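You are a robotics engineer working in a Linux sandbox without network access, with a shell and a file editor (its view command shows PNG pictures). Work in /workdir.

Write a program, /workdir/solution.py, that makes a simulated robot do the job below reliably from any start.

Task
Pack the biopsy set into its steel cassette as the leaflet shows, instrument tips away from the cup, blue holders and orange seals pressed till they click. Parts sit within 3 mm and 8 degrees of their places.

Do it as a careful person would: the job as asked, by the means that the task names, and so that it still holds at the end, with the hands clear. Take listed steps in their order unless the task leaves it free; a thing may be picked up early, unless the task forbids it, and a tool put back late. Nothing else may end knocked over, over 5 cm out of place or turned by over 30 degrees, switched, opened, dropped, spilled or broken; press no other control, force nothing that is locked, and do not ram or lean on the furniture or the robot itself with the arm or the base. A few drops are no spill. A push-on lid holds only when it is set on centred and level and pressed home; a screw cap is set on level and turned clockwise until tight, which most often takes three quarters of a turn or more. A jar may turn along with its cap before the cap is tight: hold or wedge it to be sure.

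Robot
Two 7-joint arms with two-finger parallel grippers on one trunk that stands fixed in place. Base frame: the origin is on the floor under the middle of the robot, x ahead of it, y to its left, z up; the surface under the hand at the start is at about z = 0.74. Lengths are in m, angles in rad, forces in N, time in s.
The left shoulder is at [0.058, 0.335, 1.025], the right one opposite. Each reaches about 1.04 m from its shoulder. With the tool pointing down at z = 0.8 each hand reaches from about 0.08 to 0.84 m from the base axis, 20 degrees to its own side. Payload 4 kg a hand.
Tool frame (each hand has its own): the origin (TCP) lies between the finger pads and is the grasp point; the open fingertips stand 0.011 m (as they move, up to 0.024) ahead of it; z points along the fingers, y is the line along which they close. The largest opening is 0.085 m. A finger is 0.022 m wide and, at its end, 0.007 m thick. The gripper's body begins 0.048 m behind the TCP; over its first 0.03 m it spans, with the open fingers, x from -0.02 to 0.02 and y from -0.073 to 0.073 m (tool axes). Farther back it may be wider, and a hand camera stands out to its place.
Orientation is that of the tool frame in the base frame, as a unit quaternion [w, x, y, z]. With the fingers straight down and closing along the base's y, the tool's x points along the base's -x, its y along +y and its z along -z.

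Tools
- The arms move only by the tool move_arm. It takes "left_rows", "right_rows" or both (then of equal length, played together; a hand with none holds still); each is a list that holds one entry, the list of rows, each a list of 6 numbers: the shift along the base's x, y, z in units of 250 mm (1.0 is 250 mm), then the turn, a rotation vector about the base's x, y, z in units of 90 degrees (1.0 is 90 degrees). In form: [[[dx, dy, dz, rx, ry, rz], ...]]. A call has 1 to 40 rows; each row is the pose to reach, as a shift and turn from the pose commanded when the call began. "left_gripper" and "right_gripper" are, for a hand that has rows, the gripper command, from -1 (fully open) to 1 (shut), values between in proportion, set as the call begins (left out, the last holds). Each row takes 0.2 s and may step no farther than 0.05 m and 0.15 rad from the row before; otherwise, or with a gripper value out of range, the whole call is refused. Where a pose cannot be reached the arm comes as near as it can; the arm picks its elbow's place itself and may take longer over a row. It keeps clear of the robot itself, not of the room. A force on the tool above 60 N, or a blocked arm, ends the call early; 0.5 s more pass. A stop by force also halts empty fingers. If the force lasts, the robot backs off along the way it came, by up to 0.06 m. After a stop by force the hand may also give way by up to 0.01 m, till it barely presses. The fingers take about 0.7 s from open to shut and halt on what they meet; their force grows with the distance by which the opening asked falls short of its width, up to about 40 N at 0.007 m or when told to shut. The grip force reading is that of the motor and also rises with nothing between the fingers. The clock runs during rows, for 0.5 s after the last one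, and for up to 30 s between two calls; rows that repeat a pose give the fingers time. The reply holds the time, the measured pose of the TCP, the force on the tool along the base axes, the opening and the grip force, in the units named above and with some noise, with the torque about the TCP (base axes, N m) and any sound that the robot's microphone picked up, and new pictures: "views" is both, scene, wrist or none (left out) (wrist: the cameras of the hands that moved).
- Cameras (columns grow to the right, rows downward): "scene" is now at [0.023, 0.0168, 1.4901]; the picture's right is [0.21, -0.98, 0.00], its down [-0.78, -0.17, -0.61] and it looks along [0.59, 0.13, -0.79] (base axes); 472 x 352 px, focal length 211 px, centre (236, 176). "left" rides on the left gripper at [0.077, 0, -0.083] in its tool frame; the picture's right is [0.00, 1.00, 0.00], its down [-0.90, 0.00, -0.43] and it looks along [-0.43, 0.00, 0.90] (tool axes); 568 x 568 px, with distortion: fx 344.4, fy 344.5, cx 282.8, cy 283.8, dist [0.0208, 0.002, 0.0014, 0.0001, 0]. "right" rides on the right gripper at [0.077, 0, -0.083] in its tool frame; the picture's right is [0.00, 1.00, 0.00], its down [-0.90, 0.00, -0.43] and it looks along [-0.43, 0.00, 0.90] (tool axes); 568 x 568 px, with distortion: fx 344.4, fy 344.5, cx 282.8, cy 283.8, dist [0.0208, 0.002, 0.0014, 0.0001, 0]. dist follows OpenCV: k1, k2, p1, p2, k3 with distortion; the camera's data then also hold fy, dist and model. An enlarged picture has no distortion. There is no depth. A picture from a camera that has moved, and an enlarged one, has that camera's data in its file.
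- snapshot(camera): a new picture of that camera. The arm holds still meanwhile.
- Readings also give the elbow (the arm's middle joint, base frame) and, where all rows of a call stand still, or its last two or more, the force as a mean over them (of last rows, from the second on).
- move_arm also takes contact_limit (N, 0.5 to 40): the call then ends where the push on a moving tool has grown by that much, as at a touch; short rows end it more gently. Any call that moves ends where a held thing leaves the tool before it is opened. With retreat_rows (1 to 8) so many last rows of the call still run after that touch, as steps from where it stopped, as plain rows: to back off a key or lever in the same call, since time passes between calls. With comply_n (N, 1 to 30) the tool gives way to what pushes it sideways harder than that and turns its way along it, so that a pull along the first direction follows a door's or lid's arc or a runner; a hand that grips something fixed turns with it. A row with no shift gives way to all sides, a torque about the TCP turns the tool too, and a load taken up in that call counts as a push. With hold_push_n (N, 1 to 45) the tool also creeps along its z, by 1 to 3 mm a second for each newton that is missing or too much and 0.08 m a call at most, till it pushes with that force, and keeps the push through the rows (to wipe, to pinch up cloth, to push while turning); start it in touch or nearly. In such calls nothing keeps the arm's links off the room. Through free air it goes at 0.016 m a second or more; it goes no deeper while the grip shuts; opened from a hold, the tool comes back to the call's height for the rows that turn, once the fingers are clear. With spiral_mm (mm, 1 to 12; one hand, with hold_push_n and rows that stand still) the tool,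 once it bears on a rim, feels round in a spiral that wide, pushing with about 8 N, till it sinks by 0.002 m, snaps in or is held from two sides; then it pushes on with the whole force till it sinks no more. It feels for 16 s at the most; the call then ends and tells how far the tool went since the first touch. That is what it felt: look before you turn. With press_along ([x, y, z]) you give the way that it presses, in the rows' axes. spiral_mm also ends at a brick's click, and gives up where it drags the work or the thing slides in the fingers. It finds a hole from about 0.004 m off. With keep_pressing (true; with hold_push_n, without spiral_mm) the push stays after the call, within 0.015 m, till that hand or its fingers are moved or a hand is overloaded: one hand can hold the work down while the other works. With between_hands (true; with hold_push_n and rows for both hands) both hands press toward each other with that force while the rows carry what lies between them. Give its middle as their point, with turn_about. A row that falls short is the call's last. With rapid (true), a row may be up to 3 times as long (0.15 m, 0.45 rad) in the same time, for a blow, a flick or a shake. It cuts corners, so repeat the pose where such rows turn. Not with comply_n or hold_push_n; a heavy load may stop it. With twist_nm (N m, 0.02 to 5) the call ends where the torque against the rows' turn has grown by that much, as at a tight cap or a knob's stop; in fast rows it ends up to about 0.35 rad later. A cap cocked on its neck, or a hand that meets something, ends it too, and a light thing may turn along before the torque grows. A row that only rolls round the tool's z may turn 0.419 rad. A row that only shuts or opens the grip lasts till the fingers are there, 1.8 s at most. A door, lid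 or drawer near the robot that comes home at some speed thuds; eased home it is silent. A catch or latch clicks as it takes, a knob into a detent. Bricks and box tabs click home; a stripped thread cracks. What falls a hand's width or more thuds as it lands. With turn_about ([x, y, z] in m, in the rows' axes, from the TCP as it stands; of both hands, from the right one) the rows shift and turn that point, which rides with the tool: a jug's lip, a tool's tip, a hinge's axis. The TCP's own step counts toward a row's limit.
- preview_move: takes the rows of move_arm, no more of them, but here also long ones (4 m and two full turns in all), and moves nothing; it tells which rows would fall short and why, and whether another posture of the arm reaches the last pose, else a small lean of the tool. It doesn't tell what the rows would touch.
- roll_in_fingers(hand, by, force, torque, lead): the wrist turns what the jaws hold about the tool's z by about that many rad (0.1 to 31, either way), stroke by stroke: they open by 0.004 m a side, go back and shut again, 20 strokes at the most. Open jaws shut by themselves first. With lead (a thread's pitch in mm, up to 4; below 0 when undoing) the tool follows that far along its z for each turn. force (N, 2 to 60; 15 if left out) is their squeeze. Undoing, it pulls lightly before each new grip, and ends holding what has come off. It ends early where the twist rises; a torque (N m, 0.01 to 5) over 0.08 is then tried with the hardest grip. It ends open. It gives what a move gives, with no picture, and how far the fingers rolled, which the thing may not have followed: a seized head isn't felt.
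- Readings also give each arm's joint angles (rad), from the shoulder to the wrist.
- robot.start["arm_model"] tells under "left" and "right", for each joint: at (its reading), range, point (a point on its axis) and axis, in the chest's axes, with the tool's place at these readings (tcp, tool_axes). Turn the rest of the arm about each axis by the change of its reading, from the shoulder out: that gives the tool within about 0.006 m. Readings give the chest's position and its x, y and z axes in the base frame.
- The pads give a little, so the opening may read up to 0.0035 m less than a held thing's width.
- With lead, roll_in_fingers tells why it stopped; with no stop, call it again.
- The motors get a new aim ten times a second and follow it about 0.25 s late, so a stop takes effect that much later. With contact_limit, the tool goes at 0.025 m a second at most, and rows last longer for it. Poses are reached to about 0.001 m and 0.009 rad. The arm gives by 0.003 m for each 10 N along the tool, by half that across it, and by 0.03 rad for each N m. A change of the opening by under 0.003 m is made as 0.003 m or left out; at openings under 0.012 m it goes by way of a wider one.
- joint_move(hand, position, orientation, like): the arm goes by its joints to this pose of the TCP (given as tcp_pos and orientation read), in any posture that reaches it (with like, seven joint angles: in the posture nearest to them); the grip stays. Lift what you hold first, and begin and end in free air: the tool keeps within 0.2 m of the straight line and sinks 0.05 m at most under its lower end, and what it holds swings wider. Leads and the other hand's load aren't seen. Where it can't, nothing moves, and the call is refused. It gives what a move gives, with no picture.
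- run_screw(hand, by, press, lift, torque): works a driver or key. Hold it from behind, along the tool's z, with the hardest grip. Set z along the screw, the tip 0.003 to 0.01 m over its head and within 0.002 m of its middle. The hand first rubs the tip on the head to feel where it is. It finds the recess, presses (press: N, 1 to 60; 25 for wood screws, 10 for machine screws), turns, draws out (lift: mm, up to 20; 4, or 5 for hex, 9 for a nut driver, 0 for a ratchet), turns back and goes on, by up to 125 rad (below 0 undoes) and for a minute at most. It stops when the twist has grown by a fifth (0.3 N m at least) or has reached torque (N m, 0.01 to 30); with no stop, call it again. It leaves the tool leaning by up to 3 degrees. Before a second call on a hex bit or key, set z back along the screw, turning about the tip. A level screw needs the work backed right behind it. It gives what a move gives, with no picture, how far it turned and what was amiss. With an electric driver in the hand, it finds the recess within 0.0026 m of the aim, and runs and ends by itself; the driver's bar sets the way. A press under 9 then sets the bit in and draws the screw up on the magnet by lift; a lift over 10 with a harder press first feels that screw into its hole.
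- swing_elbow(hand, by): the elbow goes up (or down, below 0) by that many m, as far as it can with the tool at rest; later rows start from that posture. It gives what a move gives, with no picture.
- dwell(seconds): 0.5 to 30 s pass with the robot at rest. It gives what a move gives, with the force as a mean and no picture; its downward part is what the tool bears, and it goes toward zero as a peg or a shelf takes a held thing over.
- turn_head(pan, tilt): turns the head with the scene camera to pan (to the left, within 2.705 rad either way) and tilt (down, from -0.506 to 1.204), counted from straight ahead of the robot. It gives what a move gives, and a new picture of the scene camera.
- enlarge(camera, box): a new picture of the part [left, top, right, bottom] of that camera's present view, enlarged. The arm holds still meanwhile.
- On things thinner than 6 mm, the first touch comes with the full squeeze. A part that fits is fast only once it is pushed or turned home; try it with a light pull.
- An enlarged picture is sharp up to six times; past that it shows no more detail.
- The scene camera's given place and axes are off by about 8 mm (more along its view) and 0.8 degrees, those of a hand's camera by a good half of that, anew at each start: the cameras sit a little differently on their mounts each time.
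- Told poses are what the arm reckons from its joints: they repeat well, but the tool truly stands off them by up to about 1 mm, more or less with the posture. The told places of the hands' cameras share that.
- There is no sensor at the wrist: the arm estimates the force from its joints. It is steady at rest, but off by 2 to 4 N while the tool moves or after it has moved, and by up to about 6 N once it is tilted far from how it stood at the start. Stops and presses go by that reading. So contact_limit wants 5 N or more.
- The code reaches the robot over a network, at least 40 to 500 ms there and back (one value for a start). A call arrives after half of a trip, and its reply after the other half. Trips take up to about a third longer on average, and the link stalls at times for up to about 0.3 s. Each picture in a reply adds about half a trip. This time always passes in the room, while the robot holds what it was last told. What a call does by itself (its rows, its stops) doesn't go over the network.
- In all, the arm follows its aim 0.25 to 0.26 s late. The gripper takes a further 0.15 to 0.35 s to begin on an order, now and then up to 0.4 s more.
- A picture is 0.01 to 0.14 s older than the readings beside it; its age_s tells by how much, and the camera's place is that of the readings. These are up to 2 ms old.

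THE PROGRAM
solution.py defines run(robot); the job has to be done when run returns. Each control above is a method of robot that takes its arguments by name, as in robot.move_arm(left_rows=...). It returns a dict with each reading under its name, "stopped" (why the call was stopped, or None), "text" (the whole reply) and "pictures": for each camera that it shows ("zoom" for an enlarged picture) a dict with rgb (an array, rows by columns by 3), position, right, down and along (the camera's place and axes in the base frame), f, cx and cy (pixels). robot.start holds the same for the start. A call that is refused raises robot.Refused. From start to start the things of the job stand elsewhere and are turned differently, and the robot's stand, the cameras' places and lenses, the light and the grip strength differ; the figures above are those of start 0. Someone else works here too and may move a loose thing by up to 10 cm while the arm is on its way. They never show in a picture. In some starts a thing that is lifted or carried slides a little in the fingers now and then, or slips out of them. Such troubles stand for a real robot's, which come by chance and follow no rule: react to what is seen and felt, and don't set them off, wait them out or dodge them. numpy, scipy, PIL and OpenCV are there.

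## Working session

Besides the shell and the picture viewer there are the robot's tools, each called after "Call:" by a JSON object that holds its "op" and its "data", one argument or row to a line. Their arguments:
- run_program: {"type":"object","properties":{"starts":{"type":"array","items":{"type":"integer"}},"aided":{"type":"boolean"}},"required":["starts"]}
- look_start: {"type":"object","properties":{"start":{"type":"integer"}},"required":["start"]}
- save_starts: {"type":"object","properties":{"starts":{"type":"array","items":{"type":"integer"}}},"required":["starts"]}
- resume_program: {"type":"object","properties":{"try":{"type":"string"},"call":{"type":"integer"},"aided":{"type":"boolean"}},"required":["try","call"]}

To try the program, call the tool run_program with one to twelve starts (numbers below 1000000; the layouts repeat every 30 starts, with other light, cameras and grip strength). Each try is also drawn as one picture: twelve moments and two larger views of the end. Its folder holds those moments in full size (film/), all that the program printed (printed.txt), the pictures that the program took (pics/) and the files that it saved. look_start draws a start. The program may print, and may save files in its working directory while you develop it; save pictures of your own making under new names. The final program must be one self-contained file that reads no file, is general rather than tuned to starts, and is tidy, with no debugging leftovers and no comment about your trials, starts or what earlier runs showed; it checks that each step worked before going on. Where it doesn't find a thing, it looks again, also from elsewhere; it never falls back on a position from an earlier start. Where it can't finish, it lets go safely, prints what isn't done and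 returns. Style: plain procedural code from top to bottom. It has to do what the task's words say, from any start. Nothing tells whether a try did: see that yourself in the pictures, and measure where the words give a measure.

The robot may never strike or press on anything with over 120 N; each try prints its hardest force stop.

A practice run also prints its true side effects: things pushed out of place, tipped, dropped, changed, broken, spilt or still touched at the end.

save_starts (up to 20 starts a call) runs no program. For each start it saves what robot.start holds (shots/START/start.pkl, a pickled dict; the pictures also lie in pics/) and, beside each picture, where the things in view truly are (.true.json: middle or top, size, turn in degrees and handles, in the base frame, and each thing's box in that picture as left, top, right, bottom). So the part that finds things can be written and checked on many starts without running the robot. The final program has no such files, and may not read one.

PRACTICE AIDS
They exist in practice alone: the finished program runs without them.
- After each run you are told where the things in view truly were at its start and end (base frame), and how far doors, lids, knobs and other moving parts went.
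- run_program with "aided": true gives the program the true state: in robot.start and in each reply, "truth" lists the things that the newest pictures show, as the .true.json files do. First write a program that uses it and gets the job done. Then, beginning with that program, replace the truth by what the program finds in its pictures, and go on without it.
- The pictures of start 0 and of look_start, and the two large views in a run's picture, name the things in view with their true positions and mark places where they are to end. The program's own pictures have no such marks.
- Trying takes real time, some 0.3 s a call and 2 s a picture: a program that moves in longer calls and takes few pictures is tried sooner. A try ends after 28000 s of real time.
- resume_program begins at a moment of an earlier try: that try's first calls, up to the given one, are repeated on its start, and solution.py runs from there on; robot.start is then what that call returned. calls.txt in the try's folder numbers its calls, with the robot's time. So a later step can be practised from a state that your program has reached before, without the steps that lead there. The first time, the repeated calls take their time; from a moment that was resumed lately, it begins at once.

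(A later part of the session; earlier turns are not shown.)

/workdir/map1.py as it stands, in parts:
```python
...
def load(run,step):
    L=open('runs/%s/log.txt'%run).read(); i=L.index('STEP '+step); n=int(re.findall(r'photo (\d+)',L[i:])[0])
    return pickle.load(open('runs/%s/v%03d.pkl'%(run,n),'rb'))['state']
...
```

View /workdir/m.png

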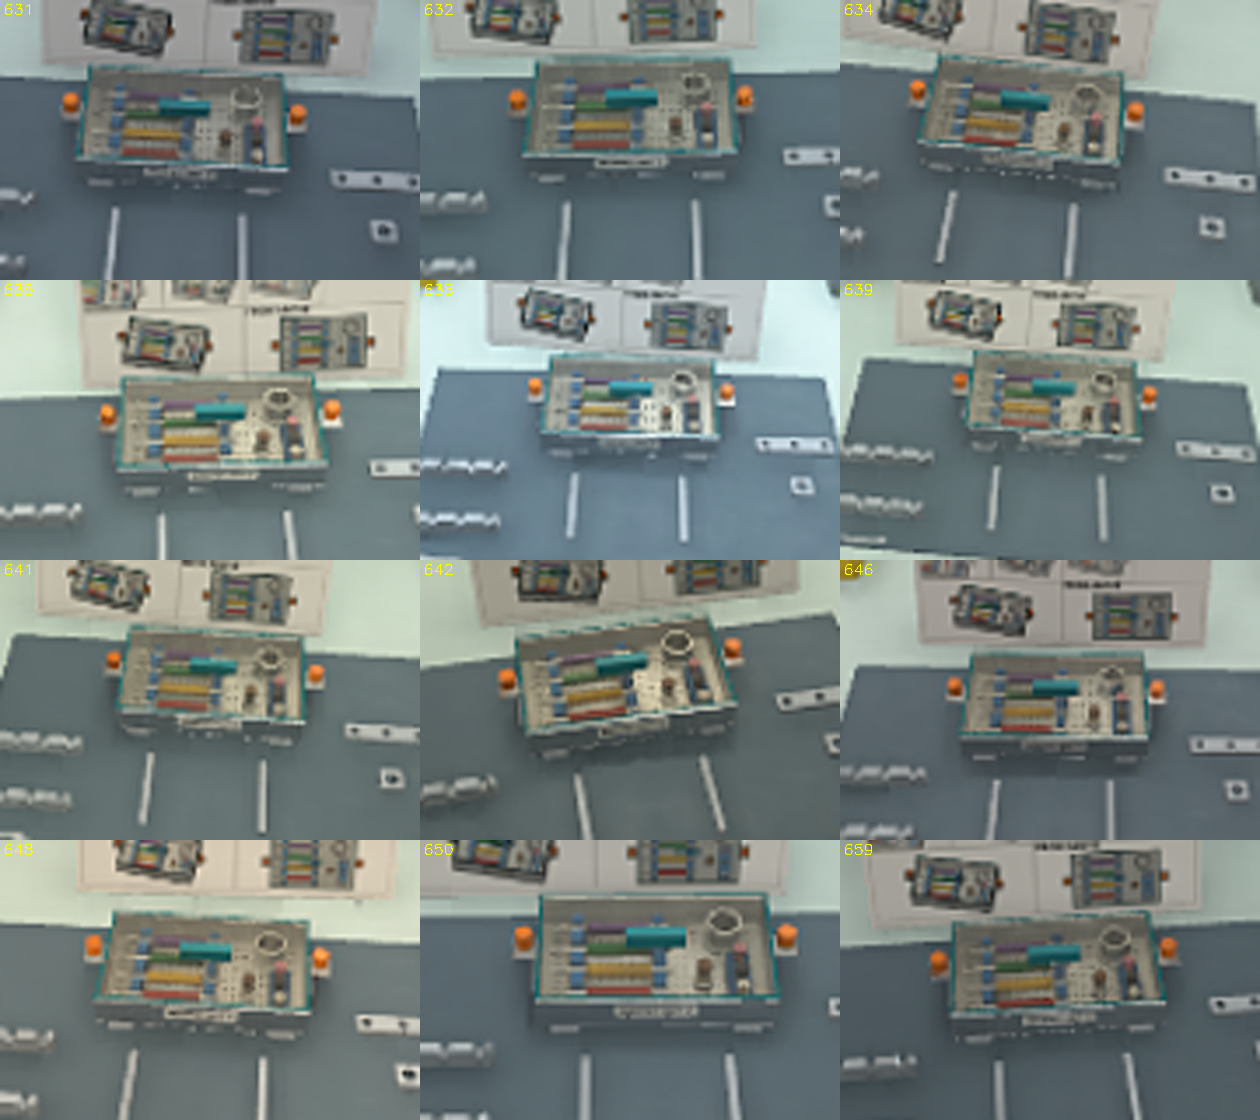

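```bash
cd /workdir && cat > cl1.py <<'E'
import json,glob,sys,numpy as np,cv2
def views(run,p,half,maxd=0.4):
    out=[]
    for j in sorted(glob.glob('runs/%s/pics/*_zoom.json'%run),key=lambda s:int(s.split('/')[-1].split('_')[0])):
        d=json.load(open(j)); r=np.array(p)-d['position']; z=r@d['along']
        if not 0.05<z<maxd: continue
        u=d['cx']+d['f']*(r@d['right'])/z; v=d['cy']+d['f']*(r@d['down'])/z; h=d['f']*half/z
        if 20<u<548 and 20<v<548: out.append((int(j.split('/')[-1].split('_')[0]),j[:-4]+'png',u,v,h,z))
    return out
def crop(t,label):
    n,f,u,v,h,z=t; a=cv2.imread(f); s=120/h
    c=cv2.warpAffine(a,np.array([[s,0,120-s*u],[0,s,120-s*v]]),(240,240),flags=cv2.INTER_CUBIC)
    cv2.putText(c,'%s #%d'%(label,n),(3,14),0,0.5,(0,255,255),1); return c
def row(ims): return np.hstack((ims+[np.zeros((240,240,3),np.uint8)]*6)[:6])
a=[t for t in views('062_start642',[0.641,-0.185,0.775],0.04) if t[0]>430]
print([t[0] for t in a])
def near(run,p,half):
    v=views(run,p,half); k=[i for i,t in enumerate(v) if t[5]<0.2 and abs(t[2]-284)<60 and abs(t[3]-284)<60]
    print(run,p,[v[i][0] for i in k]); return [crop(t,run[-3:]) for t in v[max(k[0]-2,0):k[0]+4]] if k else []
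rows=[row([crop(t,'642') for t in a[len(a)//2-3:]])]
for run,p,h in (('062_start648',[0.79,0.367,0.751],0.11),('062_start648',[0.651,0.447,0.746],0.11),('062_start650',[0.598,-0.299,0.756],0.1),('062_start650',[0.503,-0.3,0.756],0.1)):
    rows.append(row(near(run,p,h)))
cv2.imwrite('m.png',np.vstack(rows))
E
python3 cl1.py
```

```text
[442, 445, 460, 463, 482, 484, 504, 507, 521, 524, 540, 542, 561, 564, 576, 579, 597, 599, 607, 610, 632, 649, 652, 655, 671, 673, 684, 687, 750]
062_start648 [0.79, 0.367, 0.751] [246]
062_start648 [0.651, 0.447, 0.746] [168]
062_start650 [0.598, -0.299, 0.756] [798]
062_start650 [0.503, -0.3, 0.756] [779]
```

View /workdir/m.png

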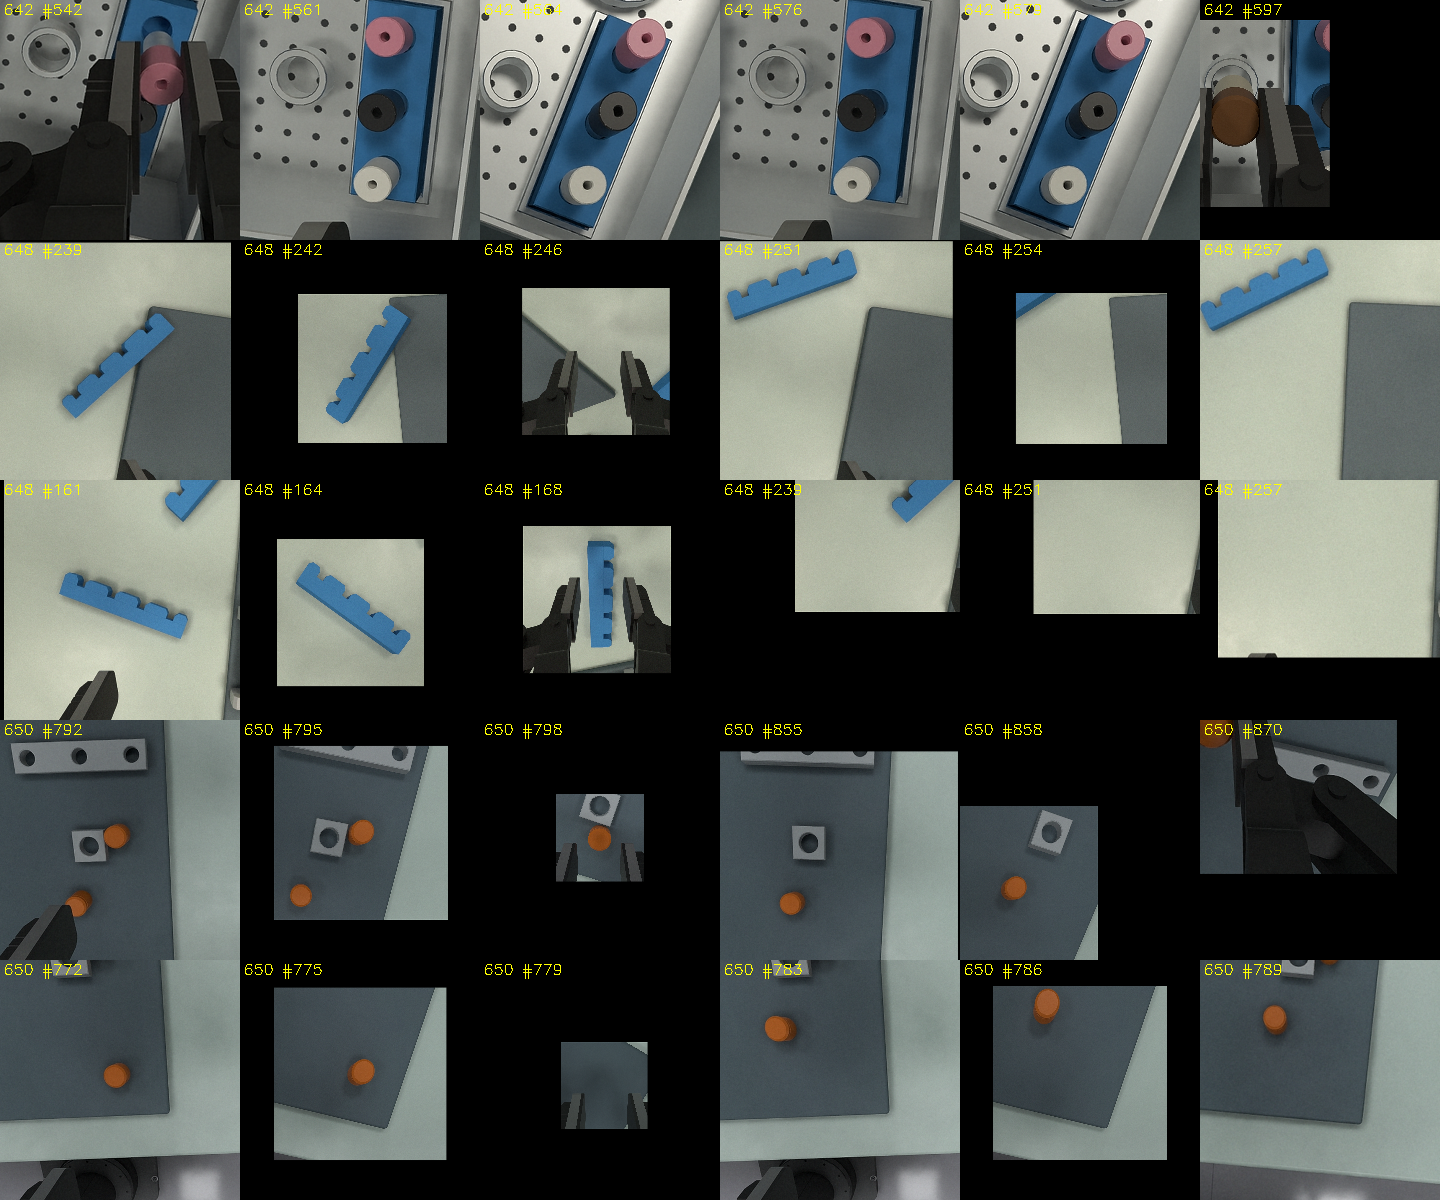

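```bash
cd /workdir && cmp solution.py runs/062_start659/solution.py && echo "same as the tested file"; python3 -m py_compile solution.py && wc -l solution.py; grep -n -E '^(import|from) ' solution.py; echo "leftovers:"; grep -n -i -E 'note\(|truth|pickle|open\(|#D|base64|imwrite|sleep' solution.py; echo "mishaps:"; grep -H Mishap runs/062_start*/printed.txt; grep -l "packed and sealed" runs/062_start*/printed.txt | wc -l
```

```text
same as the tested file
1878 solution.py
9:import itertools
11:import cv2
12:import numpy as np
13:from scipy.optimize import least_squares
14:from scipy.spatial import ConvexHull, cKDTree
15:from scipy.spatial.transform import Rotation
leftovers:
mishaps:
runs/062_start631/printed.txt:Mishap with the cup: it has slid in the fingers
runs/062_start632/printed.txt:Mishap with the cup: it slipped out of the fingers
runs/062_start648/printed.txt:Mishap with the bar: it is no longer there
runs/062_start650/printed.txt:Mishap with the seal: it is no longer there
runs/062_start659/printed.txt:Mishap with the red probe: it slipped out of the fingers
runs/062_start659/printed.txt:Mishap with the cup: it slipped out of the fingers
12
```

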